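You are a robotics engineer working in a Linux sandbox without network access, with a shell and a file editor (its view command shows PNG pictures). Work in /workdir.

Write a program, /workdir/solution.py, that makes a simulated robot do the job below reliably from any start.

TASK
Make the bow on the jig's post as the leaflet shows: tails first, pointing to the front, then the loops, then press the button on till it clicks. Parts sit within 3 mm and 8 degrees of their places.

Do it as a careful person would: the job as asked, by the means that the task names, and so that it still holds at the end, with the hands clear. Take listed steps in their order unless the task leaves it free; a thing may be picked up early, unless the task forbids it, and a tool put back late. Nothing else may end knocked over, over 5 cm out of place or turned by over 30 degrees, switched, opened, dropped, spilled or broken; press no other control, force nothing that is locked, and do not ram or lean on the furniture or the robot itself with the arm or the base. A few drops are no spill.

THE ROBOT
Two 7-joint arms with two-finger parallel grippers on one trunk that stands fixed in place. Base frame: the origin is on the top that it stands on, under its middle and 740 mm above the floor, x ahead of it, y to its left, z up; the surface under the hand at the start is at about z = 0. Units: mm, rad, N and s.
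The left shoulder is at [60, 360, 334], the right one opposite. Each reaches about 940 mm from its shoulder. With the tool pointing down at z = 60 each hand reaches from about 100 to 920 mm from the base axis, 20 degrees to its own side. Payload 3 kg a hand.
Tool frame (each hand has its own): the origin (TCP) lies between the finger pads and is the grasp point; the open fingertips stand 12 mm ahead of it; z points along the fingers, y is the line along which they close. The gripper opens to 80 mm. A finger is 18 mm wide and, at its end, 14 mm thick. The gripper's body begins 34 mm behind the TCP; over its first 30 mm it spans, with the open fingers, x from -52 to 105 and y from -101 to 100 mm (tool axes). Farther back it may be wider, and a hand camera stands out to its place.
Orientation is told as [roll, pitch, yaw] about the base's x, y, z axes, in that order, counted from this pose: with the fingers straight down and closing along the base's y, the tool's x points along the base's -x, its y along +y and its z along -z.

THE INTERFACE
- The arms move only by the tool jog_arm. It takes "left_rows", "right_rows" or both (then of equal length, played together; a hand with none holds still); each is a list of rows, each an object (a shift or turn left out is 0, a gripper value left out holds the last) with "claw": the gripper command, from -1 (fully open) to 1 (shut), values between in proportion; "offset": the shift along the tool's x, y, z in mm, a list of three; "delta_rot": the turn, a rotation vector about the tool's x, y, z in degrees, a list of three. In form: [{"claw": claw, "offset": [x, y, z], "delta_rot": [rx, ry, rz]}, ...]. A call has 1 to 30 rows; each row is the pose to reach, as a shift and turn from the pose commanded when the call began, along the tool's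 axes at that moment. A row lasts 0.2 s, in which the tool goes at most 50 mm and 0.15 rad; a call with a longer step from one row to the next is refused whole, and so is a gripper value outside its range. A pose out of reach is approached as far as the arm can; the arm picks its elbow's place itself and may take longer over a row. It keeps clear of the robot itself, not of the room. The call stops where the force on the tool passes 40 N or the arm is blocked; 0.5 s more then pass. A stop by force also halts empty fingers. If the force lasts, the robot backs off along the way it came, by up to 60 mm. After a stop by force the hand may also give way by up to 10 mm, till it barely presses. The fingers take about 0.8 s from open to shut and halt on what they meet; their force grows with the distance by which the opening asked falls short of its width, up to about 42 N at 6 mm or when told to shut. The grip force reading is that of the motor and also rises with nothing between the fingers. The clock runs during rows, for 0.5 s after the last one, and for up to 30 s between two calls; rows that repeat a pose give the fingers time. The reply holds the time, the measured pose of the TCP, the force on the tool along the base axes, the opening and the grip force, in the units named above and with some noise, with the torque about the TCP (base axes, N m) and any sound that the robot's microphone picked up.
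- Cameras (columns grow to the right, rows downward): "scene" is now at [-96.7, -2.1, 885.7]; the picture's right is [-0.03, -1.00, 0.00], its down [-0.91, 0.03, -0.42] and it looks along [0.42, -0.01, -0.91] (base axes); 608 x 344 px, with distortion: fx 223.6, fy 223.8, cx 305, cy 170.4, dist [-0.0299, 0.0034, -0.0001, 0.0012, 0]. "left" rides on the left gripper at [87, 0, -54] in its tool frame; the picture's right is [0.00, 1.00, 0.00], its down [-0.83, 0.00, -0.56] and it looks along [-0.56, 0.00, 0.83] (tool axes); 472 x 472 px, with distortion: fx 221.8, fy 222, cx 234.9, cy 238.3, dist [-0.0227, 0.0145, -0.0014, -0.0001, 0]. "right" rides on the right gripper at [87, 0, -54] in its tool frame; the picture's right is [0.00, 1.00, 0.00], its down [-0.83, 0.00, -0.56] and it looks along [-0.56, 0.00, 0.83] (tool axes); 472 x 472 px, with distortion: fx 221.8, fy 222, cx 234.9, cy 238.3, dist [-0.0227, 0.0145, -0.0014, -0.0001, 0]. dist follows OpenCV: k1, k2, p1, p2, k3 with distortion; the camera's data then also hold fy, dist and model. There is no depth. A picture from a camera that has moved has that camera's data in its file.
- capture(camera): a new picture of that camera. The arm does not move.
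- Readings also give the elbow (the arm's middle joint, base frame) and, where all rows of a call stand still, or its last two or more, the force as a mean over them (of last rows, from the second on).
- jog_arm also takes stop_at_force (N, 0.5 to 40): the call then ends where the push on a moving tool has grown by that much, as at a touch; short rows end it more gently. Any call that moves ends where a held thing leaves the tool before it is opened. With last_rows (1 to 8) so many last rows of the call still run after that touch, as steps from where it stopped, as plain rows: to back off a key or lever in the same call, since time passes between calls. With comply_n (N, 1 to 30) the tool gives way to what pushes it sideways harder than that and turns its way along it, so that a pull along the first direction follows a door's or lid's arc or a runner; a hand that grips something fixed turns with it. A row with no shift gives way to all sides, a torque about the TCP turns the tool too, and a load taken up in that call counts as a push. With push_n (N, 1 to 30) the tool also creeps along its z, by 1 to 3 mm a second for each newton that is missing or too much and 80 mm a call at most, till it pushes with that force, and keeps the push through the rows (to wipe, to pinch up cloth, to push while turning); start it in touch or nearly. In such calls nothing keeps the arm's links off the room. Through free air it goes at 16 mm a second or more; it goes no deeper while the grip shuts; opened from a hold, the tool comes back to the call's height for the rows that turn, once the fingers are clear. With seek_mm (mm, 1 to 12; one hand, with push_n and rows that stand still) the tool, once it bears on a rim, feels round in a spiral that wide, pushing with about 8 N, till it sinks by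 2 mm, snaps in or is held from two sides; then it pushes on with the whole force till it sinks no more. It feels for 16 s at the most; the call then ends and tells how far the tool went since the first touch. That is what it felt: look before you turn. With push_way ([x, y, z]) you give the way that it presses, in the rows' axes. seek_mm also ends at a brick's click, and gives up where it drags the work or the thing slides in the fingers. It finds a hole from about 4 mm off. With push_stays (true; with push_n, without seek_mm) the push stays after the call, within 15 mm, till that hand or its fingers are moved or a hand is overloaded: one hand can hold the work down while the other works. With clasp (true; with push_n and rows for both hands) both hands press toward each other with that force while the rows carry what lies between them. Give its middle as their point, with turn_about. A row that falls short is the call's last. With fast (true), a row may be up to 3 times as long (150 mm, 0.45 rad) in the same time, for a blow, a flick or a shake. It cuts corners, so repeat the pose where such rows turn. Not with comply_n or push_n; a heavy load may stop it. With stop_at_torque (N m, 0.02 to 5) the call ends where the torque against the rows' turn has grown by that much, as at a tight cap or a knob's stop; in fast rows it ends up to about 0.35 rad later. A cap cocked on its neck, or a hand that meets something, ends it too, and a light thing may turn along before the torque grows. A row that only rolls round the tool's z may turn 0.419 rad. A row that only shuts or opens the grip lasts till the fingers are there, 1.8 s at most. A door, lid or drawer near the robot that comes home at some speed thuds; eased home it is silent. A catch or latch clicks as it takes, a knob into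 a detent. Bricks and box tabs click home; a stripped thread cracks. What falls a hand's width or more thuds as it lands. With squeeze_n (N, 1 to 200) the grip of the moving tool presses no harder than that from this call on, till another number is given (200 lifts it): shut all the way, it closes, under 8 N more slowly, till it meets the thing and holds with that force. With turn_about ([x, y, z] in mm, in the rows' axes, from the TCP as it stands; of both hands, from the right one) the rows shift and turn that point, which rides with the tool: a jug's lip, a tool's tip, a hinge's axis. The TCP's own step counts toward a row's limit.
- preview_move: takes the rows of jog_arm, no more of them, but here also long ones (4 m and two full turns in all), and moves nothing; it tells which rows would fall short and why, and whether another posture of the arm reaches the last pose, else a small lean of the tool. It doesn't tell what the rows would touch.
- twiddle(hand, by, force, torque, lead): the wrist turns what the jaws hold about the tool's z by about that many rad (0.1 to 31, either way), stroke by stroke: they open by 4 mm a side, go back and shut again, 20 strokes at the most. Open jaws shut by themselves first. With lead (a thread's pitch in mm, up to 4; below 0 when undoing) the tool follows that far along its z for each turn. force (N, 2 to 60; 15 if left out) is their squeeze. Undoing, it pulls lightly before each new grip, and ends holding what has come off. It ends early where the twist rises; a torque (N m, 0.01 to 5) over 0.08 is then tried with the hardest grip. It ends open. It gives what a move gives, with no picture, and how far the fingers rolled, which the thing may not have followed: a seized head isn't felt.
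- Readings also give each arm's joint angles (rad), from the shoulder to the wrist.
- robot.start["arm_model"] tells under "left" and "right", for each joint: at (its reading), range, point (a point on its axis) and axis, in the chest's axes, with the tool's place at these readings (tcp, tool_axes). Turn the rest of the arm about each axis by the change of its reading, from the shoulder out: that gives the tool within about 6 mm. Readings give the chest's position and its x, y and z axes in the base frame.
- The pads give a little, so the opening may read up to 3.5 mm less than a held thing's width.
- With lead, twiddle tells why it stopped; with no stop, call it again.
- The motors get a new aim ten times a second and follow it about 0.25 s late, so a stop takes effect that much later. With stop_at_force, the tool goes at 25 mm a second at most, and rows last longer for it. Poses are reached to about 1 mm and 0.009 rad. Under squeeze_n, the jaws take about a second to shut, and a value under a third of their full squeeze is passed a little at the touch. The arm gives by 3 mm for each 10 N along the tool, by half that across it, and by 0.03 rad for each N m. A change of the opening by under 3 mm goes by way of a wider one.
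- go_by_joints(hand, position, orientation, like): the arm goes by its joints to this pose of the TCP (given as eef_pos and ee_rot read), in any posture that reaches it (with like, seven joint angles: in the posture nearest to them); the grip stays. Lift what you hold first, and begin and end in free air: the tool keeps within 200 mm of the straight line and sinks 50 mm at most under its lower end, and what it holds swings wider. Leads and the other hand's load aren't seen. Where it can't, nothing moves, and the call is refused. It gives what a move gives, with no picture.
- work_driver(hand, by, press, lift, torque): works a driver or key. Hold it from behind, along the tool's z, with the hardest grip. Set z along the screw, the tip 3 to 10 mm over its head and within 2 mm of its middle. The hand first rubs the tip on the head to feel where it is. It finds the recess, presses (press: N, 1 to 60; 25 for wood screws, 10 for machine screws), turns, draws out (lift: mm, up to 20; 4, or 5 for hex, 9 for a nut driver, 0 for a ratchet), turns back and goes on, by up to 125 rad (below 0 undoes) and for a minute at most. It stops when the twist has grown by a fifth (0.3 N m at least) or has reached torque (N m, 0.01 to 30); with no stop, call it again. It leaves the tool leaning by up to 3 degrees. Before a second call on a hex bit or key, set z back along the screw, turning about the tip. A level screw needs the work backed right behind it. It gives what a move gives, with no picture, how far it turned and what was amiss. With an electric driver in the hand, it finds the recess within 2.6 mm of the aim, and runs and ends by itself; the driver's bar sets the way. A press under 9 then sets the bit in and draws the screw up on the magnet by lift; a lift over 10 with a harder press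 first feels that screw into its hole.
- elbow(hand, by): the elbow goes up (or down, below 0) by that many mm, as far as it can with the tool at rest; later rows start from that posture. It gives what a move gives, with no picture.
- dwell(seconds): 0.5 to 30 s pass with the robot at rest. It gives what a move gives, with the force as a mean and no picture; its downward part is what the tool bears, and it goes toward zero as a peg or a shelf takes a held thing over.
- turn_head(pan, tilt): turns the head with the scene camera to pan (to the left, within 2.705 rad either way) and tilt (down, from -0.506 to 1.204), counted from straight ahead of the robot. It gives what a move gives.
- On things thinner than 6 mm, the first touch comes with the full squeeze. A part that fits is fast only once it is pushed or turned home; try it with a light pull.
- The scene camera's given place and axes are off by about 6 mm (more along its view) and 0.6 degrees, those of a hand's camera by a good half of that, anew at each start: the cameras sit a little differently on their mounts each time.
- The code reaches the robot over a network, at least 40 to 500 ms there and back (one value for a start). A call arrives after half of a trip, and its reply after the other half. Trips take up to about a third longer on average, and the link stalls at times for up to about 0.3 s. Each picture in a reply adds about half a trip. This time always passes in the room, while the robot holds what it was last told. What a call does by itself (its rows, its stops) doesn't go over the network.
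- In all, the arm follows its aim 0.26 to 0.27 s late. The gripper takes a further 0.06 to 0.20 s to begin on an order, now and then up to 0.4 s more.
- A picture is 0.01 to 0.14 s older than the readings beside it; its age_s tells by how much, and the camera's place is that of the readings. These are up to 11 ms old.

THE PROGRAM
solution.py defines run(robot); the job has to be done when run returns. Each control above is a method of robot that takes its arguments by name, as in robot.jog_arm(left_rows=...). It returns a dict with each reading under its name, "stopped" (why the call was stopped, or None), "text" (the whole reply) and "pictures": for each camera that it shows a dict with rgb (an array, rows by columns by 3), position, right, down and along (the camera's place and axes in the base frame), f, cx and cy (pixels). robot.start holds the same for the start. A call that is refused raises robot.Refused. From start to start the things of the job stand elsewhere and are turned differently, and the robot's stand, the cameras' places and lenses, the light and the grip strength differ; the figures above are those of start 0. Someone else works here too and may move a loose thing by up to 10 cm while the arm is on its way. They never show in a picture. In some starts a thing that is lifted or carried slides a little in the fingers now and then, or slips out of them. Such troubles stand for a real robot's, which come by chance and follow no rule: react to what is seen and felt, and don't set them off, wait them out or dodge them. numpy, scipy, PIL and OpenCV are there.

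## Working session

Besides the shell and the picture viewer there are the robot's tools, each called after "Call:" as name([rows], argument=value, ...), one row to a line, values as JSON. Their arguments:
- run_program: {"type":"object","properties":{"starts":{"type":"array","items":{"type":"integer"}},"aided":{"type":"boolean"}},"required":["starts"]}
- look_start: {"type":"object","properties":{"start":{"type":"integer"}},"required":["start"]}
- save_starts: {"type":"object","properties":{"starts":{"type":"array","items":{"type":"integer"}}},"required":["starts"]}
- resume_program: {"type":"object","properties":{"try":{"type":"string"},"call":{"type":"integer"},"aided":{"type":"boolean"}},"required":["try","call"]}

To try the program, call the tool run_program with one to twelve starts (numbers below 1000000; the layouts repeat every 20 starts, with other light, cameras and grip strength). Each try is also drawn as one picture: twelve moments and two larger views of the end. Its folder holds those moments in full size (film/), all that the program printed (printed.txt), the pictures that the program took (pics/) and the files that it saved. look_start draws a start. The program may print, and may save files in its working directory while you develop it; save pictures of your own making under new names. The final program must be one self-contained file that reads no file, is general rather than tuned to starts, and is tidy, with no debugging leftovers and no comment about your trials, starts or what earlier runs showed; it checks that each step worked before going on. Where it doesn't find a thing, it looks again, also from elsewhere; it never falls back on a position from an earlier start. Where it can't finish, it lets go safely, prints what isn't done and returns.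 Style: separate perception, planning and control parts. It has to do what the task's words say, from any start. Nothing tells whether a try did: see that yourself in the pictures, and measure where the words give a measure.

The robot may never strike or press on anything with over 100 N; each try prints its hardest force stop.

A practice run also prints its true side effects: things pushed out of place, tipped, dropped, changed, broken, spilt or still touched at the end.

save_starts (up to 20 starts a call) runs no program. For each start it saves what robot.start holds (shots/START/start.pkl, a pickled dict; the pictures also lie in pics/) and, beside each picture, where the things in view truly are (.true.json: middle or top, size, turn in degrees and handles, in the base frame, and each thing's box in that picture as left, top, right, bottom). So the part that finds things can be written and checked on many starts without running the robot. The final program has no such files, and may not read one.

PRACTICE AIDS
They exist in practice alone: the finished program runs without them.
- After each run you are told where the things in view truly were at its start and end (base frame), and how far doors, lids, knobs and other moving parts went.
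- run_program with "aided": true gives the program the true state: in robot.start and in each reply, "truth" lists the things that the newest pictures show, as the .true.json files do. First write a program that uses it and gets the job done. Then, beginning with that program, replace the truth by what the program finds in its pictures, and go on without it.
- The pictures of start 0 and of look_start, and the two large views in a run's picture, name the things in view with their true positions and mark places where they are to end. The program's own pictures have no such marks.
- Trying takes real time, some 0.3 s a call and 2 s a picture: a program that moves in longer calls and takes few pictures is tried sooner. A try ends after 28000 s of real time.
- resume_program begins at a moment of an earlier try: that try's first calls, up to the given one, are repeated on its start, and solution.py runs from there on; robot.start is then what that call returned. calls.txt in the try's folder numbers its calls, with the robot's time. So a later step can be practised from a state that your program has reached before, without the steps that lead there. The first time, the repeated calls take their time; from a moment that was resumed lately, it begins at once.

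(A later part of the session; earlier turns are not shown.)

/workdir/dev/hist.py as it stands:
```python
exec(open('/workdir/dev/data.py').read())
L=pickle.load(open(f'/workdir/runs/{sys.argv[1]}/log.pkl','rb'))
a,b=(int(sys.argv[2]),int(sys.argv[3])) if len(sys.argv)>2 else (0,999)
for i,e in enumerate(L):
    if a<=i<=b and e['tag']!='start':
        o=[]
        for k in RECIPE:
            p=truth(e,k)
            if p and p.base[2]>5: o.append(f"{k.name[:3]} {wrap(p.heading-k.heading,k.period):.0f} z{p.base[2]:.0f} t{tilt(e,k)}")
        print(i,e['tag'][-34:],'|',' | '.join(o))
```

```bash
cd /workdir/dev; python3 hist.py 027_start45 44 62 | cut -c1-150; sed -n '/add(lime/,/add(butt/p' ../runs/027_start45/trace.txt | tail -32 | cut -c1-170
```

```text
44 dd:dott approach:dott recheck:dott | tai 1 z19 t1 | sno 1 z31 t1 | str 0 z43 t1
45 add:dott take | tai 1 z19 t1 | sno 1 z31 t1 | str 0 z43 t1
46 add:dott seat review_hold | tai 1 z19 t1 | sno 1 z31 t1 | str 0 z43 t1 | dot 0 z98 t0
47 add:dott seat on_post:dott | tai 1 z19 t1 | sno 1 z31 t1 | str 0 z43 t1 | dot 0 z55 t1
48 dd:lime approach:lime recheck:lime | tai 1 z19 t1 | sno 1 z31 t1 | str 0 z43 t1 | dot 0 z55 t1
49 add:lime take | tai 1 z19 t1 | sno 1 z31 t1 | str 0 z43 t1 | dot 0 z55 t1
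50 :lime find_again:lime inspect:lime | tai 1 z19 t1 | sno 1 z31 t1 | str 0 z43 t1 | dot 0 z55 t1
51 :lime find_again:lime inspect:lime | tai 1 z19 t1 | sno 1 z31 t1 | str 0 z43 t1 | dot 0 z55 t1
52 dd:lime approach:lime recheck:lime | tai 1 z19 t1 | sno 1 z31 t1 | str 0 z43 t1 | dot 0 z55 t1
53 add:lime take | tai 1 z19 t1 | sno 1 z31 t1 | str 0 z43 t1 | dot 0 z55 t1
54 add:lime seat review_hold | tai 1 z19 t1 | sno 1 z31 t1 | str 0 z43 t1 | dot 0 z55 t1 | lim 0 z100 t1
55 add:lime seat on_post:lime | tai 1 z19 t0 | sno 1 z31 t0 | str 0 z43 t0 | dot 0 z55 t0 | lim -19 z67 t0
56 add:lime align:lime | tai 1 z19 t0 | sno 1 z31 t0 | str 1 z43 t0 | dot 0 z55 t1 | lim -19 z67 t1
57 add:lime align:lime on_post:lime | tai 8 z19 t1 | sno 10 z31 t1 | str 10 z43 t1 | dot 10 z55 t1 | lim 0 z67 t1
58 dd:butt approach:butt recheck:butt | tai 8 z19 t1 | sno 10 z31 t1 | str 10 z43 t1 | dot 10 z55 t1 | lim 0 z67 t1
59 add:butt take | tai 8 z19 t1 | sno 10 z31 t1 | str 10 z43 t1 | dot 10 z55 t1 | lim 0 z67 t1
60 :butt find_again:butt inspect:butt | tai 8 z19 t1 | sno 10 z31 t1 | str 10 z43 t1 | dot 10 z55 t1 | lim 0 z67 t1
61 :butt find_again:butt inspect:butt | tai 8 z19 t1 | sno 10 z31 t1 | str 10 z43 t1 | dot 10 z55 t1 | lim 0 z67 t1
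62 dd:butt approach:butt recheck:butt | tai 8 z19 t1 | sno 10 z31 t1 | str 10 z43 t1 | dot 10 z55 t1 | lim 0 z67 t1
   > lower_to(right Pose[453. -68.  17.  69.  25.   0.]) call 297
     = feel_down(right Pose[453. -68.  17.  69.  25.   0.] 4) -> -0.4 
   < lower_to -> True 
   > take(right Plan(right 0/25 w22 post lime[360.  119.7  67.3] h90 c3)) call 300
     pic 53 right call 302
     = measure_part(lime[452.3 -68.   -0. ] h69) -> lime[451.7 -67.8  -0. ] h69 ERR[-0.3  0.2 -0.   0.5] tilt1 
   < take -> True 
   > carry(right Plan(right 0/25 w22 post lime[360.  119.7  67.3] h90 c3)) call 302
   < carry -> True 
   > seat(right Plan(right 0/25 w22 post lime[360.  119.7  67.3] h90 c3)) call 305
     > review_hold(right) call 305
       pic 54 right call 306
       = measure_part(lime[358.6 121.5 100. ] h90) -> lime[357.9 121.8 100. ] h90 ERR[-1.1  0.8  0.   0.5] tilt1 
     > thread(right Pose[360. 121.  83.  90.  26.  -0.] Plan(right 0/25 w22 post lime[360.  119.7  67.3] h90 c3)) call 309
       = feel_down(right Pose[360. 121.  83.  90.  26.  -0.] 6 3) -> 0.1 
     < thread -> True 
     > on_post(lime right) call 313
       pic 55 right call 314
       = measure_part(lime[360.  119.7  67. ] h90 90.0) -> lime[360.  119.7  67. ] h72 ERR[0.  0.7 0.  1.1] tilt0 
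     < on_post -> lime[360.  119.7  67. ] h72 ERR[0.  0.7 0.  1.1] tilt0 
   < seat -> True 
   > align(lime) call 314
     > lower_to(left Pose[ 360.  119.   85. -108.   25.    0.]) call 318
       = feel_down(left Pose[ 360.  119.   85. -108.   25.    0.] 4) -> 0.1 
     < lower_to -> True 
     pic 56 left call 325
     = measure_part(lime[360.  119.7  67. ] h72) -> lime[360.  119.7  67. ] h71 ERR[1.  0.7 0.  0.4] tilt1 
     > on_post(lime left) call 329
       pic 57 left call 330
       = measure_part(lime[360.  119.7  67. ] h90 90.0) -> lime[360.  119.7  67. ] h90 ERR[1.  0.7 0.  0.3] tilt1 
     < on_post -> lime[360.  119.7  67. ] h90 ERR[1.  0.7 0.  0.3] tilt1 
 > add(butt) call 330
```

```bash
cd /workdir; ls; ls dev dev/src; wc -l dev/src/*.py; cat dev/build.sh; cat dev/src/a_model.py
```

```text
__pycache__
dev
lst.py
pics
runs
shots
solution.py
start0
dev:
ba.py
base.py
build.sh
cams.pkl
data.py
e1.py
e10.py
e11.py
e12.py
e13.py
e14.py
e2.py
e3.py
e4.py
e5.py
e6.py
e7.py
e8.py
e9.py
hist.py
insp.py
jn.py
lay.py
layouts.pkl
learn.py
learn2.py
learn3.py
logsheet.py
m1.py
mc.py
mont.py
mount0.pkl
mounts.pkl
plantest.py
pr.sh
rect.py
rig_drop.py
spy.py
src
src_aided
st1.py
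sub.py
t1.py
tr.sh
vis.py

dev/src:
a_model.py
b_perception.py
c_plan.py
d_control.py
e_task.py
e_task0.py
  367 dev/src/a_model.py
  449 dev/src/b_perception.py
  436 dev/src/c_plan.py
  202 dev/src/d_control.py
  341 dev/src/e_task.py
  163 dev/src/e_task0.py
 1958 total
#!/bin/bash
# build.sh [dev [rig-file]]
cd /workdir/dev/src
cat a_model.py b_perception.py c_plan.py d_control.py e_task.py > /workdir/solution.py
[ -n "$1" ] && cat ../spy.py $2 >> /workdir/solution.py
python3 -m py_compile /workdir/solution.py && wc -l /workdir/solution.py
"""Make the layered bow: stack its ribbon parts on the jig's post and press the button on.

The file has five parts: models of the things and the hand, perception, planning, control,
and the task that ties them together. Lengths are in mm and angles in degrees; a heading is
counted from the base's x towards its y.
"""
import contextlib
import heapq
import itertools
import math
from dataclasses import dataclass, replace
from functools import cached_property, lru_cache

import cv2
import numpy as np
from scipy.optimize import least_squares, minimize
from scipy.spatial.transform import Rotation

# ======================================================================================
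# Models
# ======================================================================================

SIDES = {"left": 1, "right": -1}
SHOULDERS = {"left": np.array([60.0, 360.0, 334.0]), "right": np.array([60.0, -360.0, 334.0])}
FINGERS_DOWN = np.diag([-1.0, 1.0, -1.0])

OPEN = 80.0             # widest opening of the fingers
RED, GREEN, WHITE, TAN, BARE = range(5)
HUB_RADIUS, HUB_HEIGHT = 11.0, 12.0
POST_RADIUS, POST_SHOULDER, POST_TOP = 4.0, 77.0, 91.0


def wrap(angle, period=360.0):
    """The equivalent angle nearest to zero."""
    return (angle + period / 2) % period - period / 2


def heading_of(vector):
    return math.degrees(math.atan2(vector[1], vector[0]))


def about_z(angle):
    c, s = math.cos(math.radians(angle)), math.sin(math.radians(angle))
    return np.array([[c, -s, 0.0], [s, c, 0.0], [0.0, 0.0, 1.0]])


def about_x(angle):
    c, s = math.cos(math.radians(angle)), math.sin(math.radians(angle))
    return np.array([[1.0, 0.0, 0.0], [0.0, c, -s], [0.0, s, c]])


def about_y(angle):
    c, s = math.cos(math.radians(angle)), math.sin(math.radians(angle))
    return np.array([[c, 0.0, s], [0.0, 1.0, 0.0], [-s, 0.0, c]])


def unit(vector):
    return vector / np.linalg.norm(vector)


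def at_height(point, z):
    return np.array([point[0], point[1], z], float)


def grid(*axes):
    """All combinations of the given coordinates, one to a row."""
    return np.stack(np.meshgrid(*axes, indexing="ij"), -1).reshape(-1, len(axes)).astype(float)


def span(low, high, step):
    """Evenly spread values from low to high, at most a step apart."""
    return np.linspace(low, high, max(2, math.ceil(abs(high - low) / step) + 1))


def flat_distance(points, centre):
    return np.hypot(points[..., 0] - centre[0], points[..., 1] - centre[1])


def banded_print(along, across):
    """The ink at each place on a ribbon: along it from the hub's axis, and across it as if unpinched."""
    return np.where(np.abs(across) < 11, GREEN, RED)


def snowflake_print(along, across):
    red = np.abs(across) > 23.6
    for x, y, turn in ((20, 0, 6), (48.5, -25.5, 30), (48.5, 25.5, 30), (79, 0, 47)):
        radius, bearing = np.hypot(along - x, across - y), np.degrees(np.arctan2(across - y, along - x)) - turn
        feathered = (np.abs(wrap(bearing, 90)) < 22.5) & (radius > 8)
        red |= (radius < 15.5) & (radius * np.abs(np.radians(wrap(bearing, 45))) < np.where(feathered, 2, 0.9))
    return np.where(red, RED, TAN)


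def striped_print(along, across):
    stripe = np.searchsorted([17, 24.5, 42], (along + 0.93 * across - 5.25) % 61.5)
    return np.where((stripe % 2 == 0) | (np.abs(across) > 24), RED, WHITE)


def dotted_print(along, across):
    dots = ((20, 0), (33.3, 15), (48, 0), (62, 15), (77.8, 0))
    red = np.any([np.hypot((along - x) / 6.8, (np.abs(across) - y) / 8) < 1 for x, y in dots], axis=0)
    return np.where(red, RED, GREEN)


def lime_print(along, across):
    stripe = np.searchsorted([15.25, 24, 33, 41.75], along + 0.73 * across)
    return np.where(np.abs(across) > 18, RED, np.array([WHITE, GREEN, RED, GREEN, WHITE])[stripe])


@dataclass(frozen=True)
class Kind:
    """One part of the kit: its place in the bow as the leaflet shows it, its shape and its looks."""

    name: str
    heading: float      # in the finished bow, from the jig's own
    seat: float         # height of its underside in the finished bow
    bands: tuple        # directions in which ribbon leaves the hub, from the part's heading
    reach: float        # length of a band from the hub's axis
    half_width: float
    knee: float         # distance at which a band has its full width
    crest: float        # distance at which a band has its full height
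    height: float
    hub_ink: int
    least_likeness: float   # below this correlation with its pattern, a thing is not this part
    printed: object = None
    arch: tuple = ()    # height of a band's face at the STATIONS of its length
    notch: float = 0.0
    STATIONS = (0, 0.3, 0.65, 0.78, 0.87, 0.95, 1)

    @property
    def period(self):
        """The turn after which the part looks the same."""
        return 180.0 if self.bands == (0, 180) else 360.0

    def band_half_width(self, along):
        return np.interp(along, [HUB_RADIUS, self.knee], [4.5, self.half_width])

    def band_top(self, along):
        return np.interp(along, [HUB_RADIUS, self.crest], [7.0, self.height])

    def band_face(self, along):
        return np.interp((along - HUB_RADIUS) / (self.reach - HUB_RADIUS), self.STATIONS, self.arch)


LOOP_ARCH = (6, 16.5, 26.2, 27.5, 26.7, 24, 18)
TAILS = Kind("tails", 0, 19, (152, 208), 125, 25, 60, 40, 8, RED, 0.78, banded_print,
             (6.5, 6.5, 5.6, 4.5, 3, 2, 1.5), 13)
SNOWFLAKE = Kind("snowflake loops", -60, 31, (0, 180), 100, 25, 56, 76, 30, TAN, 0.44, snowflake_print, LOOP_ARCH)
STRIPED = Kind("striped loops", 60, 43, (0, 180), 100, 25, 56, 76, 30, RED, 0.64, striped_print, LOOP_ARCH)
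DOTTED = Kind("dotted loops", 0, 55, (0, 180), 90, 25, 50, 68, 30, GREEN, 0.6, dotted_print, LOOP_ARCH)
LIME = Kind("lime loops", 90, 67, (0, 180), 55, 19, 31, 39, 40, GREEN, 0.56, lime_print, (6, 22, 36, 37, 36, 34, 26))
BUTTON = Kind("button", 90, 79.5, (), 12.5, 12.5, 12.5, 12.5, 33, RED, 0.6)
RECIPE = (TAILS, SNOWFLAKE, STRIPED, DOTTED, LIME, BUTTON)


@dataclass(frozen=True, eq=False)
class Part:
    """A part as it lies; base is the middle of its hub's underside, and tilt is about x, then y."""

    kind: Kind
    base: np.ndarray
    heading: float
    tilt: tuple = (0.0, 0.0)

    @cached_property
    def axes(self):
        return about_y(self.tilt[1]) @ about_x(self.tilt[0]) @ about_z(self.heading)

    @property
    def on_table(self):
        return self.base[2] == 0 and not any(self.tilt)

    def is_near(self, other):
        turn = wrap(self.heading - other.heading, self.kind.period) if self.kind.bands else 0
        return np.linalg.norm(self.base - other.base) < 8 and abs(turn) < 5

    def to_world(self, local):
        return local @ self.axes.T + self.base

    def bands_top(self, points, margin, profile=Kind.band_top):
        """Height of the ribbon under each point, the ribbon being widened by the margin."""
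        kind, top = self.kind, np.full(points.shape[:-1], -np.inf)
        floor = self.base[2] - (points - self.base)[..., :2] @ self.axes[:2, 2] / self.axes[2, 2]
        for band in kind.bands:
            local = (points - self.base) @ about_z(self.heading + band)
            along, across = local[..., 0], np.abs(local[..., 1])
            inside = ((along > HUB_RADIUS - 1) & (along < kind.reach + margin)
                      & (across < kind.band_half_width(along) + 1.1 * margin))
            top = np.where(inside, floor + profile(kind, along + margin), top)
        return top

    def top(self, points, margin):
        hub_top = self.base[2] + (HUB_HEIGHT if self.kind.bands else self.kind.height)
        on_hub = flat_distance(points, self.base) < HUB_RADIUS + 1.5 + margin
        return np.maximum(self.bands_top(points, margin), np.where(on_hub, hub_top, -np.inf))

    def solids(self):
        """The part as convex solids, each given by its corners."""
        kind = self.kind
        rim = np.array([about_z(turn) @ (HUB_RADIUS + 1, 0, 0) for turn in range(0, 360, 30)])
        solids = [np.vstack([rim, rim + (0, 0, HUB_HEIGHT if kind.bands else kind.height)])]
        stations = np.array([HUB_RADIUS, kind.knee, kind.crest, kind.reach])
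        for band in kind.bands:
            corners = [(along, side * kind.band_half_width(along), level * kind.band_top(along))
                       for along, side, level in itertools.product(stations, (-1, 1), (0, 1))]
            solids.append(np.array(corners) @ about_z(band).T)
        return [self.to_world(solid) for solid in solids]

    def underside(self):
        points = [grid([-9, 0, 9], [-9, 0, 9], [0])]
        for band in self.kind.bands:
            strip = grid(span(20, self.kind.reach, 10), span(-1, 1, 0.4), [0])
            strip[:, 1] *= self.kind.band_half_width(strip[:, 0])
            points.append(strip @ about_z(band).T)
        return self.to_world(np.vstack(points))


@dataclass(frozen=True, eq=False)
class Column:
    """An upright cylinder: the post, an arm's base or the head's mast."""

    centre: np.ndarray
    radius: float
    height: float

    def top(self, points, margin):
        inside = flat_distance(points, self.centre) < self.radius + margin
        return np.where(inside, self.height, -np.inf)


@dataclass(frozen=True, eq=False)
class Board:
    """The jig's board, placed by the foot of its post; a tab at each side screws it down."""

    centre: np.ndarray
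    heading: float
    FRONT, BACK, HALF_WIDTH, HEIGHT = -125.0, 90.0, 130.0, 18.0
    TAB_LENGTH, TAB_HALF_WIDTH, TAB_HEIGHT = 24.0, 12.0, 6.0

    def to_world(self, local):
        return local @ about_z(self.heading).T + self.centre

    def solids(self):
        return [self.to_world(grid([self.FRONT, self.BACK], [-self.HALF_WIDTH, self.HALF_WIDTH], [0, self.HEIGHT]))]

    def top(self, points, margin):
        local = (points - self.centre) @ about_z(self.heading)
        back, beside = local[..., 0], np.abs(local[..., 1]) - self.HALF_WIDTH - margin
        on_board = (back > self.FRONT - margin) & (back < self.BACK + margin) & (beside < 0)
        on_tab = (np.abs(back) < self.TAB_HALF_WIDTH + margin) & (beside < self.TAB_LENGTH)
        return np.select([on_board, on_tab], [self.HEIGHT, self.TAB_HEIGHT], -np.inf)


@dataclass(frozen=True, eq=False)
class Leaflet:
    """The leaflet leans back from its foot, towards its heading."""

    foot: np.ndarray
    heading: float
    HALF_WIDTH, HEIGHT, DEPTH, RISE = 210.0, 265.0, 195.0, math.tan(math.radians(60))

    def to_world(self, local):
        return local @ about_z(self.heading).T + self.foot

    def solids(self):
        section = ((0, 0), (self.HEIGHT / self.RISE, self.HEIGHT), (self.DEPTH, 0))
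        return [self.to_world(np.array([(x, side * self.HALF_WIDTH, z) for x, z in section for side in (-1, 1)]))]

    def top(self, points, margin):
        local = (points - self.foot) @ about_z(self.heading)
        back = local[..., 0] + margin
        inside = ((back > 0) & (back < self.DEPTH + 2 * margin)
                  & (np.abs(local[..., 1]) < self.HALF_WIDTH + margin))
        return np.where(inside, np.minimum(4 + back * self.RISE, self.HEIGHT), -np.inf)


@dataclass(frozen=True, eq=False)
class Pose:
    """A hand's pose. The hand's body leans towards the yaw, which is not wrapped."""

    tcp: np.ndarray
    yaw: float
    lean: float
    roll: float = 0.0

    @staticmethod
    def from_axes(tcp, axes):
        roll, lean, yaw = Rotation.from_matrix(axes @ FINGERS_DOWN).as_euler("xyz", degrees=True)
        return Pose(tcp, yaw, lean, roll)

    @staticmethod
    def putting(tool_point, place, yaw, lean):
        """The pose in which a point given in the tool's frame lies at that place."""
        return Pose(place - Pose(place, yaw, lean).axes @ tool_point, yaw, lean)

    @cached_property
    def axes(self):
        return about_z(self.yaw) @ about_y(self.lean) @ about_x(self.roll) @ FINGERS_DOWN

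    @property
    def wrist(self):
        return self.to_world(np.array([0.0, 0.0, -207.0]))

    def to_world(self, local):
        return local @ self.axes.T + self.tcp

    def to_tool(self, points):
        return (points - self.tcp) @ self.axes

    def shifted(self, x=0.0, y=0.0, z=0.0):
        return replace(self, tcp=self.tcp + (x, y, z))

    def towards(self, other, share):
        return Pose(self.tcp + share * (other.tcp - self.tcp),
                    self.yaw + share * (other.yaw - self.yaw),
                    self.lean + share * (other.lean - self.lean),
                    self.roll + share * (other.roll - self.roll))


def hand_blocks(opening):
    """The hand as boxes in the tool's frame, each as its ranges of x, y and z."""
    blocks = [((-18, 18), (-96, 96), (-42, -34)), ((-22, 22), (-102, 102), (-62, -42)),
              ((-28, 28), (-102, 102), (-112, -62)), ((-52, -27), (-17, 17), (-83, -46)),
              ((82, 108), (-20, 20), (-84, -50)), ((100, 113), (-20, 20), (-78, -62)),
              ((30, 82), (-10, 10), (-98, -72)), ((-28, 28), (-104, 104), (-160, -112)),
              ((-52, 52), (-52, 52), (-285, -112))]
    for side in (-1, 1):
        blocks += [((-9, 9), (side * opening / 2, side * (opening / 2 + 14)), (-6, 12)),
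                   ((-10, 10), (side * (opening / 2 + 3), side * (opening / 2 + 21)), (-18, -6)),
                   ((-11, 11), (side * (opening / 2 + 10), side * (opening / 2 + 27)), (-34, -18))]
    return blocks


@lru_cache(maxsize=None)
def hand_points(opening, step):
    """Points on the hand's surface; they lie farther apart far from the fingers."""
    clouds = []
    for block in hand_blocks(opening):
        spacing = step * (0.6 if block[2][0] > -35 else 1 if block[2][1] > -60 else 2.5)
        cloud = grid(*(span(low, high, spacing) for low, high in block))
        clouds.append(cloud[((cloud == cloud.min(0)) | (cloud == cloud.max(0))).any(1)])
    return np.vstack(clouds)


class World:
    """What is known of the things on the table."""

    def __init__(self):
        self.board = self.leaflet = self.post = None
        self.loose = {}
        self.stacked = {}

    def seated(self, kind, turn=0.0, lift=0.0):
        """A part of that kind in its place on the post, or so much turned from it and above it."""
        return Part(kind, at_height(self.post.centre, kind.seat + lift), self.board.heading + kind.heading + turn)

    def turn_needed(self, part):
        return wrap(self.seated(part.kind).heading - part.heading, part.kind.period)

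    @property
    def tall_things(self):
        return [thing for thing in (self.leaflet, self.post, *self.stacked.values()) if thing]

    def others(self, kind):
        parts = [*self.loose.values(), *self.stacked.values()]
        return [part for part in parts if part.kind is not kind]
```

```bash
cd /workdir; cat dev/src/b_perception.py
```

```text
# ======================================================================================
# Perception
# ======================================================================================

CAMERA_MOUNT = np.array([86.6, 0.0, -53.6])
PAD_OUTLINE = np.array([(10, 1, 9.4), (10, 8.35, 9.4), (10, 8.35, -4.7), (-8.5, 8.35, -4.7), (-8.5, 1, -4.7)])


def climb(score, start, steps, halvings=5):
    """Walk uphill along the parameters, with ever shorter steps; returns the top and its score.

    The score function takes many sets of parameters at once, one to a row.
    """
    steps = np.diag(np.array(steps, float))
    steps = steps[steps.any(1)]
    singles = np.vstack([steps, -steps])
    moves = np.vstack([0 * singles[:1], singles, *(a + b for a, b in itertools.combinations(singles, 2))])
    best = np.array(start, float)
    for scale in 0.5 ** np.arange(halvings):
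        for _ in range(15):
            scores = score(best + scale * moves)
            best = best + scale * moves[np.argmax(scores)]
            if scores.max() <= scores[0]:
                break
    return best, scores.max()


def ramp(values, low, high):
    return np.clip((values - low) / (high - low), 0, 1)


def blurred(image, sigma):
    return cv2.GaussianBlur(image, (0, 0), sigma)


def sample(image, pixels):
    """The image's values at those pixels; zero outside of it."""
    flat = pixels.reshape(-1, 2).astype(np.float32)
    padded = np.vstack([flat, np.zeros((1024 - len(flat) % 1024, 2), np.float32)]).reshape(-1, 1024, 2)
    values = cv2.remap(image, padded, None, cv2.INTER_LINEAR, borderMode=cv2.BORDER_CONSTANT, borderValue=0)
    return values.reshape(-1, *image.shape[2:])[:len(flat)].reshape(*pixels.shape[:-1], *image.shape[2:])


def placed(points, poses):
    """The points as they lie in each pose: x, y, z, a heading and perhaps the tilts about x and y."""
    turns = Rotation.from_euler("zxy"[:poses.shape[1] - 3], poses[:, 3:], degrees=True).inv().as_matrix()
    return (points.reshape(-1, 3) @ turns + poses[:, None, :3]).reshape(len(poses), *points.shape)


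@dataclass
class Camera:
    """What is learnt about a camera: its place on the hand, and how the bare table looks to it."""

    mount: np.ndarray
    wood: np.ndarray = None


class View:
    """A picture with the camera that took it; a hand's camera is placed from the hand's pose."""

    def __init__(self, picture, camera, tcp=None, tool=None, opening=OPEN):
        self.camera, self.tcp, self.tool, self.opening = camera, tcp, tool, opening
        self.given_position = np.array(picture["position"], float)
        self.axes = Rotation.from_matrix(np.column_stack([picture[name] for name in ("right", "down", "along")])).as_matrix()
        self.lens = np.array([[picture["f"], 0, picture["cx"]], [0, picture["fy"], picture["cy"]], [0, 0, 1]])
        rgb = np.asarray(picture["rgb"], np.uint8)
        maps = cv2.initUndistortRectifyMap(self.lens, np.array(picture["dist"], float), None, self.lens,
                                           rgb.shape[1::-1], cv2.CV_32FC1)
        self.rgb = cv2.remap(rgb, *maps, cv2.INTER_CUBIC, borderMode=cv2.BORDER_REPLICATE).astype(np.float32) + 4

    @property
    def position(self):
        return self.given_position if self.tcp is None else self.tcp + self.tool @ self.camera.mount

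    def project(self, points):
        matrix = self.lens @ self.axes.T
        x, y, depth = matrix @ points.reshape(-1, 3).T - (matrix @ self.position)[:, None]
        pixels = np.clip(np.array([x, y]) / np.maximum(depth, 1e-3), -2000, 2000)
        return pixels.T.reshape(*points.shape[:-1], 2)

    def at(self, image, points):
        return sample(image, self.project(points))

    def mask(self, solids, margin=0):
        """The pixels covered by these convex solids, each given by its corners."""
        canvas = np.zeros(self.rgb.shape[:2], np.float32)
        for solid in solids:
            if ((solid - self.position) @ self.axes[:, 2]).max() > 0:
                hull = cv2.convexHull(np.round(16 * self.project(solid)).astype(np.int32))
                cv2.fillConvexPoly(canvas, hull, 1.0, cv2.LINE_8, 4)
        return cv2.dilate(canvas, np.ones((2 * margin + 1, 2 * margin + 1)))

    @cached_property
    def open_sight(self):
        """1 where the camera's own hand is not in the way."""
        blocks = [] if self.tcp is None else [block for block in hand_blocks(self.opening) if block[2][1] > -43]
        return 1 - self.mask([grid(*block) @ self.tool.T + self.tcp for block in blocks], margin=2)

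    @cached_property
    def brightness(self):
        return np.log(self.rgb.mean(2))

    @cached_property
    def chroma(self):
        """Rosiness and paleness: logarithms of colour ratios, much the same in light and in shade."""
        red, green, blue = np.log(blurred(self.rgb, 0.7)).transpose(2, 0, 1)
        return np.dstack([red - green + 0.45 * (blue - green), blue - green])

    @cached_property
    def inks(self):
        """How much of each pixel is red, green, white and tan; the bare table is none of them."""
        rosy, pale = (self.chroma - self.camera.wood).transpose(2, 0, 1)
        red = ramp(rosy, 0.12, 0.7)
        green = (1 - red) * np.maximum(ramp(-pale, 0.08, 0.22), ramp(-rosy, 0.05, 0.2))
        white = (1 - red - green) * ramp(pale, 0.08, 0.16)
        tan = (1 - red - green - white) * ramp(rosy, 0.02, 0.05)
        return np.dstack([red, green, white, tan]).astype(np.float32)


def edge_contrast(view, image, edges, gap):
    """Rise of the image across the edges, from their right to their left as the camera sees them."""
    pixels = view.project(edges)
    along = np.gradient(pixels, axis=-2)
    across = gap * along[..., ::-1] * (1, -1) / (np.linalg.norm(along, axis=-1, keepdims=True) + 1e-9)
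    return sample(image, pixels + across) - sample(image, pixels - across)


def edges_between(corners, count=8, trim=0.15):
    """Points along each side of the open polygon, short of its corners."""
    corners, shares = np.asarray(corners, float), np.linspace(trim, 1 - trim, count)[:, None]
    return corners[..., :-1, None, :] + shares * np.diff(corners, axis=-2)[..., None, :]


def find_mount(views):
    """Where the camera truly sits on its hand, from the outlines of the dark finger pads."""
    def contrast(shifts, images, gap):
        total = 0
        for view, image in zip(views, images):
            pad = edges_between(PAD_OUTLINE + (0, view.opening / 2, 0))
            pads = np.vstack([pad, (pad * (1, -1, 1))[:, ::-1]]) - (shifts @ camera_axes.T)[:, None, None]
            rises = edge_contrast(view, image, pads @ view.tool.T + view.tcp, gap)
            total = total + np.tanh(rises / 1.5).mean((1, 2))
        return total

    camera_axes = views[0].tool.T @ views[0].axes
    soft, sharp = ([blurred(view.brightness, sigma) for view in views] for sigma in (1.5, 0.8))
    shifts = grid(span(-11, 11, 1), span(-11, 11, 1), span(-22, 22, 2))
    shift = shifts[np.argmax(contrast(shifts, soft, 2.2))]
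    shift, _ = climb(lambda shifts: contrast(shifts, sharp, 1.2), shift, (0.4, 0.4, 0.8))
    return views[0].camera.mount + camera_axes @ shift


def find_wood(view):
    """The chroma of the bare table: the commonest of the yellowish colours in the picture."""
    colours = view.chroma[(view.open_sight > 0) & (view.chroma[..., 1] < -0.15)]
    wood = np.median(colours, axis=0)
    for _ in range(3):
        wood = np.median(colours[np.argsort(np.linalg.norm((colours - wood) * (3, 1), axis=1))[:len(colours) // 2]], axis=0)
    return wood


def rectangle_edges(front, back, half_width, z, count):
    """Points round a level rectangle, anticlockwise as seen from above."""
    return edges_between([(front, half_width, z), (front, -half_width, z), (back, -half_width, z),
                          (back, half_width, z), (front, half_width, z)], count, 0.08)


def seen_contrast(view, image, edges, gap):
    return edge_contrast(view, image, edges, gap) * (view.at(view.open_sight, edges) > 0.99)


def find_board(views):
    """The dark board on the bright table, roughly; None unless it also shows its green plate."""
    edges = rectangle_edges(Board.FRONT, Board.BACK, Board.HALF_WIDTH, Board.HEIGHT / 2, 8)
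    gaps = [12 * view.lens[0, 0] / view.position[2] for view in views]
    images = [-blurred(view.brightness, gap / 2) for view, gap in zip(views, gaps)]

    def contrast(poses):
        rises = np.max([seen_contrast(view, image, placed(edges, poses), gap)
                        for view, image, gap in zip(views, images, gaps)], axis=0)
        sides = np.tanh(rises / 0.4).mean(2)
        return (sides.mean(1) + sides.min(1)) / 2

    poses = grid(span(150, 750, 12), span(-600, 600, 12), [0], [-12, 0, 12])
    pose, score = climb(contrast, poses[np.argmax(contrast(poses))], (4, 4, 0, 2), 3)
    board = Board(pose[:3], pose[3])
    plate, beside = (board.to_world(grid(span(-30, 10, 5), ys, [Board.HEIGHT])) for ys in ([-8, 0, 8], [-60, 60]))
    greener = max(np.median(view.at(view.chroma[..., 0], beside)) - np.median(view.at(view.chroma[..., 0], plate))
                  for view in views)
    return board if score > 0.4 and greener > 0.15 else None


def fit_board(views, board, leeway):
    """The board's exact place, from the outline of the green plate round the post; or None."""
    edges = rectangle_edges(-35, 35, 15, Board.HEIGHT + 0.5, 12)

    def contrast(poses, gap):
        return sum(seen_contrast(view, blurred(view.inks[..., GREEN], gap / 2), placed(edges, poses), gap).mean((1, 2))
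                   for view in views) / len(views)

    poses = (*board.centre, board.heading) + grid(span(-leeway, leeway, 2), span(-leeway, leeway, 2), [0], [0])
    pose, score = climb(lambda poses: contrast(poses, 2), poses[np.argmax(contrast(poses, 3))], (1, 1, 0, 1), 4)
    return Board(pose[:3], pose[3]) if score > 0.25 else None


def fit_post(views, board):
    """The post's axis, from its two flanks in close views from different sides; or None."""
    heights = np.r_[span(50, POST_SHOULDER - 2, 2), span(POST_SHOULDER + 3, POST_TOP - 5, 2)]
    radii = np.where(heights < POST_SHOULDER, POST_RADIUS, POST_RADIUS - 1)[:, None]
    axis = grid([0], [0], heights)
    images = [blurred(view.brightness, 0.8) for view in views]

    def contrast(poses):
        total = 0
        for view, image in zip(views, images):
            right = radii * unit(np.cross(board.centre - view.position, (0, 0, 1)))
            flanks = placed(np.array([axis + right, (axis - right)[::-1]]), poses)
            total = total + np.tanh(seen_contrast(view, image, flanks, 1.5) / 0.3).mean((1, 2))
        return total / len(views)

    poses = (*board.centre, 0) + grid(span(-4, 4, 0.5), span(-4, 4, 0.5), [0], [0])
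    pose, score = climb(contrast, poses[np.argmax(contrast(poses))], (0.3, 0.3, 0, 0), 3)
    return pose[:3] if score > 0.5 else None


def find_leaflet(views, board):
    """The white leaflet behind the board, from the lower part of its outline; or None."""
    half, slope = Leaflet.HALF_WIDTH, np.array([1 / Leaflet.RISE, 0, 1])
    edges = edges_between([(0, half, 0) + 70 * slope, (0, half, 0), (0, 0, 0), (0, -half, 0), (0, -half, 0) + 70 * slope], 14, 0.05)

    def contrast(poses, gap):
        rises = [seen_contrast(view, blurred(view.inks[..., WHITE], gap / 2), placed(edges, poses), gap) for view in views]
        return np.max(rises, axis=0).mean(2) @ (0.15, 0.35, 0.35, 0.15)

    poses = (*board.centre, board.heading) + grid(span(90, 330, 8), span(-300, 300, 12), [0], span(-20, 20, 4))
    pose, score = climb(lambda poses: contrast(poses, 3), poses[np.argmax(contrast(poses, 7))], (4, 6, 0, 1.5), 4)
    return Leaflet(pose[:3], pose[3]) if score > 0.45 else None


@dataclass(frozen=True, eq=False)
class Pattern:
    """Points spread in no order over a part's face, each with its ink and standing for that area."""

    points: np.ndarray
    inks: np.ndarray
    area: float

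    def only(self, chosen):
        return Pattern(self.points[chosen], self.inks[chosen], self.area)

    def thinned(self, count):
        return Pattern(self.points[:count], self.inks[:count], self.area * max(1, len(self.inks) / count))


def button_pattern():
    """A red ball on a red stem, with a ring round it that is not red."""
    ball = np.random.default_rng(0).normal(size=(500, 3))
    ball = BUTTON.reach * ball / np.linalg.norm(ball, axis=1, keepdims=True) + (0, 0, BUTTON.height - BUTTON.reach)
    stem = [about_z(turn) @ (10.5, 0, z) for turn in range(0, 360, 8) for z in (0.5, 3)]
    ring = [about_z(turn) @ (21, 0, 17) for turn in range(0, 360, 2)]
    return Pattern(np.vstack([ball, stem, ring]), np.repeat([RED, BARE], [len(ball) + len(stem), len(ring)]), 1.0)


def ribbon_pattern(kind, step=1.5):
    """The print on the bands' upper faces, and the top of the hub round its eyelet."""
    along, aside = grid(np.arange(HUB_RADIUS + 1, kind.reach - 3, step), np.arange(-24.75, 25, step)).T
    share = aside / kind.band_half_width(along)
    inside = (np.abs(share) < 1) & (along < kind.reach - kind.notch * (1 - np.abs(share)))
    face = np.column_stack([along, aside, kind.band_face(along)])[inside]
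    face_inks = kind.printed(along, share * kind.half_width)[inside]
    hub = grid(np.arange(-9.75, 10, step), np.arange(-9.75, 10, step), [HUB_HEIGHT])
    hub = hub[np.abs(flat_distance(hub, (0, 0)) - 9) < 1.5]
    return Pattern(np.vstack([*(face @ about_z(band).T for band in kind.bands), hub]),
                   np.r_[np.tile(face_inks, len(kind.bands)), np.full(len(hub), kind.hub_ink)], step ** 2)


@lru_cache(maxsize=None)
def pattern_of(kind):
    pattern = ribbon_pattern(kind) if kind.bands else button_pattern()
    return pattern.only(np.random.default_rng(0).permutation(len(pattern.inks)))


class Evidence:
    """What a view says for or against each ink at each pixel, with known things left out."""

    CHANCE = 0.35       # a pattern explains nothing where less than this share of it matches

    def __init__(self, view, board=None):
        self.view, self.sight = view, view.open_sight.copy()
        self.gains = np.dstack([view.inks - self.CHANCE, -view.inks[..., RED]])
        if board is not None:
            # The board's own colour passes for tan or white.
            on_board = view.mask(board.solids(), margin=2)[..., None] > 0
            vivid = view.inks[..., [RED, GREEN]].sum(2, keepdims=True)
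            self.gains[..., [WHITE, TAN]] = np.where(on_board, -self.CHANCE * vivid, self.gains[..., [WHITE, TAN]])

    def leave_out(self, *things):
        self.sight *= 1 - self.view.mask([solid for thing in things for solid in thing.solids()], margin=2)
        return self

    def facing(self, part):
        """The points of the part's pattern that its own ribbon does not hide from the camera."""
        pattern, distances = pattern_of(part.kind), span(5, 65, 6)
        points = part.to_world(pattern.points)
        rays = self.view.position - points
        along_rays = points[:, None] + distances[:, None] * (rays / np.linalg.norm(rays, axis=1, keepdims=True))[:, None]
        return pattern.only((along_rays[..., 2] - part.bands_top(along_rays, 0, Kind.band_face) > 0.12 * distances).all(1))

    def scorer(self, pattern, blur):
        """A function that tells how much area the pattern explains in each pose; blur is in mm."""
        sigma = max(0.4, blur * self.view.lens[0, 0] / self.view.position[2])
        sets = [(blurred(self.gains[..., ink] * self.sight, sigma), pattern.points[pattern.inks == ink])
                for ink in np.unique(pattern.inks)]
        return lambda poses: pattern.area * sum((self.view.at(image, placed(points, poses)).sum(1)
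                                                 for image, points in sets), np.zeros(len(poses)))


def pose_row(part):
    return np.r_[part.base, part.heading, part.tilt]


def part_at(kind, row):
    return Part(kind, row[:3], row[3], tuple(row[4:]) or (0.0, 0.0))


def fit_part(evidences, part, free=(1, 1, 0, 1, 0, 0), swing=0):
    """Change the free ones of the part's pose till it best explains the views; returns it and the area.

    All headings within the swing are tried first.
    """
    steps = np.multiply(free, [1, 1, 1] + 3 * [bool(part.kind.bands)])
    patterns = [evidence.facing(part) for evidence in evidences]
    poses = pose_row(part) + grid([0], [0], [0], span(-swing, swing, 2), [0], [0])
    for blur, count in ((2.5, 400), (0.6, 1600)):
        scorers = [evidence.scorer(pattern.thinned(count), blur) for evidence, pattern in zip(evidences, patterns)]

        def explained(poses):
            return sum(scorer(poses) for scorer in scorers)

        pose, area = climb(explained, poses[np.argmax(explained(poses))], steps * blur, 3)
        poses = pose[None]
    return part_at(part.kind, pose), area


def likeness(evidences, part):
    """How the part's pattern correlates with what the views show there, and the share of it that is seen."""
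    shown, printed = [], []
    for evidence in evidences:
        pattern = evidence.facing(part)
        pattern = pattern.only(evidence.view.at(evidence.sight, part.to_world(pattern.points)) > 0.99)
        shown.append(evidence.view.at(evidence.view.inks, part.to_world(pattern.points))[:, [RED, GREEN]])
        printed.append(pattern.inks[:, None] == (RED, GREEN))
    share = max(map(len, shown)) / len(pattern_of(part.kind).inks)
    if share < 0.02:
        return 0.0, 0.0
    shown, printed = ((np.vstack(inks) - np.vstack(inks).mean(0)).ravel() for inks in (shown, printed))
    return shown @ printed / (np.linalg.norm(shown) * np.linalg.norm(printed) + 1), share


def is_shown(evidences, part, least_share):
    correlation, share = likeness(evidences, part)
    return correlation > part.kind.least_likeness and share > least_share


def hub_places(evidence, kind, places):
    """Those of the places where that kind's hub could lie: its ink is there, and red or green is near."""
    view, inks = evidence.view, np.maximum(evidence.gains, 0) * evidence.sight[..., None]
    pixel, tops = view.lens[0, 0] / view.position[2], places + (0, 0, HUB_HEIGHT)
    own = inks[..., kind.hub_ink] + inks[..., GREEN] * (kind.hub_ink == TAN)
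    vivid = inks[..., RED] + inks[..., GREEN]
    return places[(view.at(blurred(own, 4 * pixel), tops) > 0.12) & (view.at(blurred(vivid, 8 * pixel), tops) > 0.03)]


def rough_poses(evidences, kind, places, count):
    """A few different level poses, with the hub at one of the places, in which the part explains most."""
    scorers = [evidence.scorer(pattern_of(kind).thinned(100), 4) for evidence in evidences]
    for evidence in evidences:
        places = hub_places(evidence, kind, places)
    if len(places):
        batches = [np.column_stack([places, np.full(len(places), heading)])
                   for heading in (np.arange(0, kind.period, 9) if kind.bands else [0])]
        poses = np.vstack(batches)
        areas = np.concatenate([sum(scorer(batch) for scorer in scorers) for batch in batches])
        for _ in range(count):
            pose = poses[np.argmax(areas)]
            areas[(flat_distance(poses, pose) < 12) & (np.abs(wrap(poses[:, 3] - pose[3], kind.period)) < 20)] = -np.inf
            yield part_at(kind, pose)


def search_table(evidences, kind, board):
    """The place on the table where the part explains most, or None; and how much that is."""
    places = board.to_world(grid(span(-430, 400, 5), span(-720, 720, 5), [0]))
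    places = places[board.top(places, 0) < 0]
    fits = [fit_part(evidences, part) for evidence in evidences for part in rough_poses([evidence], kind, places, 3)]
    return max(fits, key=lambda fit: fit[1], default=(None, 0.0))


def find_parts(views, world, wanted):
    """The wanted parts that lie flat on the table in these views, and other loose ones that are well seen.

    Each is looked for where it was, then everywhere; a pixel goes to the part that explains most.
    """
    evidences = [Evidence(view, world.board).leave_out(world.leaflet, *world.stacked.values()) for view in views]
    found, missing = {}, [kind for kind in wanted if kind not in world.loose]

    def explain(part):
        for evidence in evidences:
            evidence.leave_out(part)

    def take(part):
        if part is not None and is_shown(evidences, part, 0.25 if part.kind in wanted else 0.6):
            found[part.kind] = part
            explain(part)
        return part is not None and part.kind in found

    for known in [world.loose[kind] for kind in RECIPE if kind in world.loose]:
        if known.kind not in wanted and (likeness(evidences, known)[1] < 0.6 or not known.on_table):
            explain(known)
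        elif not known.on_table or not take(fit_part(evidences, known)[0]):
            missing.append(known.kind)
    for part, area in sorted((search_table(evidences, kind, world.board) for kind in missing), key=lambda fit: -fit[1]):
        if part is not None and fit_part(evidences, part)[1] < 0.9 * area:
            part, _ = search_table(evidences, part.kind, world.board)
        take(part)
    return found


def find_resting(views, world, kind, place):
    """The part however it has come to rest near that place, from views of it from two sides; or None."""
    evidences = [Evidence(view, world.board).leave_out(world.leaflet) for view in views]
    places = place + grid(span(-240, 240, 5), span(-240, 240, 5), span(0, 72, 12))
    things = [world.board, *world.others(kind)]
    ceiling = np.max([thing.top(places, kind.reach / 2) for thing in things], axis=0)
    places = places[(places[:, 2] <= np.maximum(ceiling + 6, 0)) & (places[:, 2] > world.board.top(places, 0) - 8)]
    fits = [fit_part(evidences, part, (1, 1, 1, 1, 1, 1))[0] for part in rough_poses(evidences, kind, places, 10)]
    part = max((part for part in fits if is_shown(evidences, part, 0.5)),
               key=lambda part: likeness(evidences, part)[0], default=None)
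    if part is not None and part.base[2] < 4 and math.hypot(*part.tilt) < 4:
        return fit_part(evidences, Part(kind, at_height(part.base, 0), part.heading))[0]
    return part


def measure_part(view, part, free, swing=0, covers=(), leeway=7):
    """The pose of a part that should be about there, under those covers; None if the view doesn't show it."""
    evidences = [Evidence(view).leave_out(*covers)]
    seen, _ = fit_part(evidences, part, free, swing)
    return seen if np.linalg.norm(seen.base - part.base) < leeway and is_shown(evidences, seen, 0.2) else None
```

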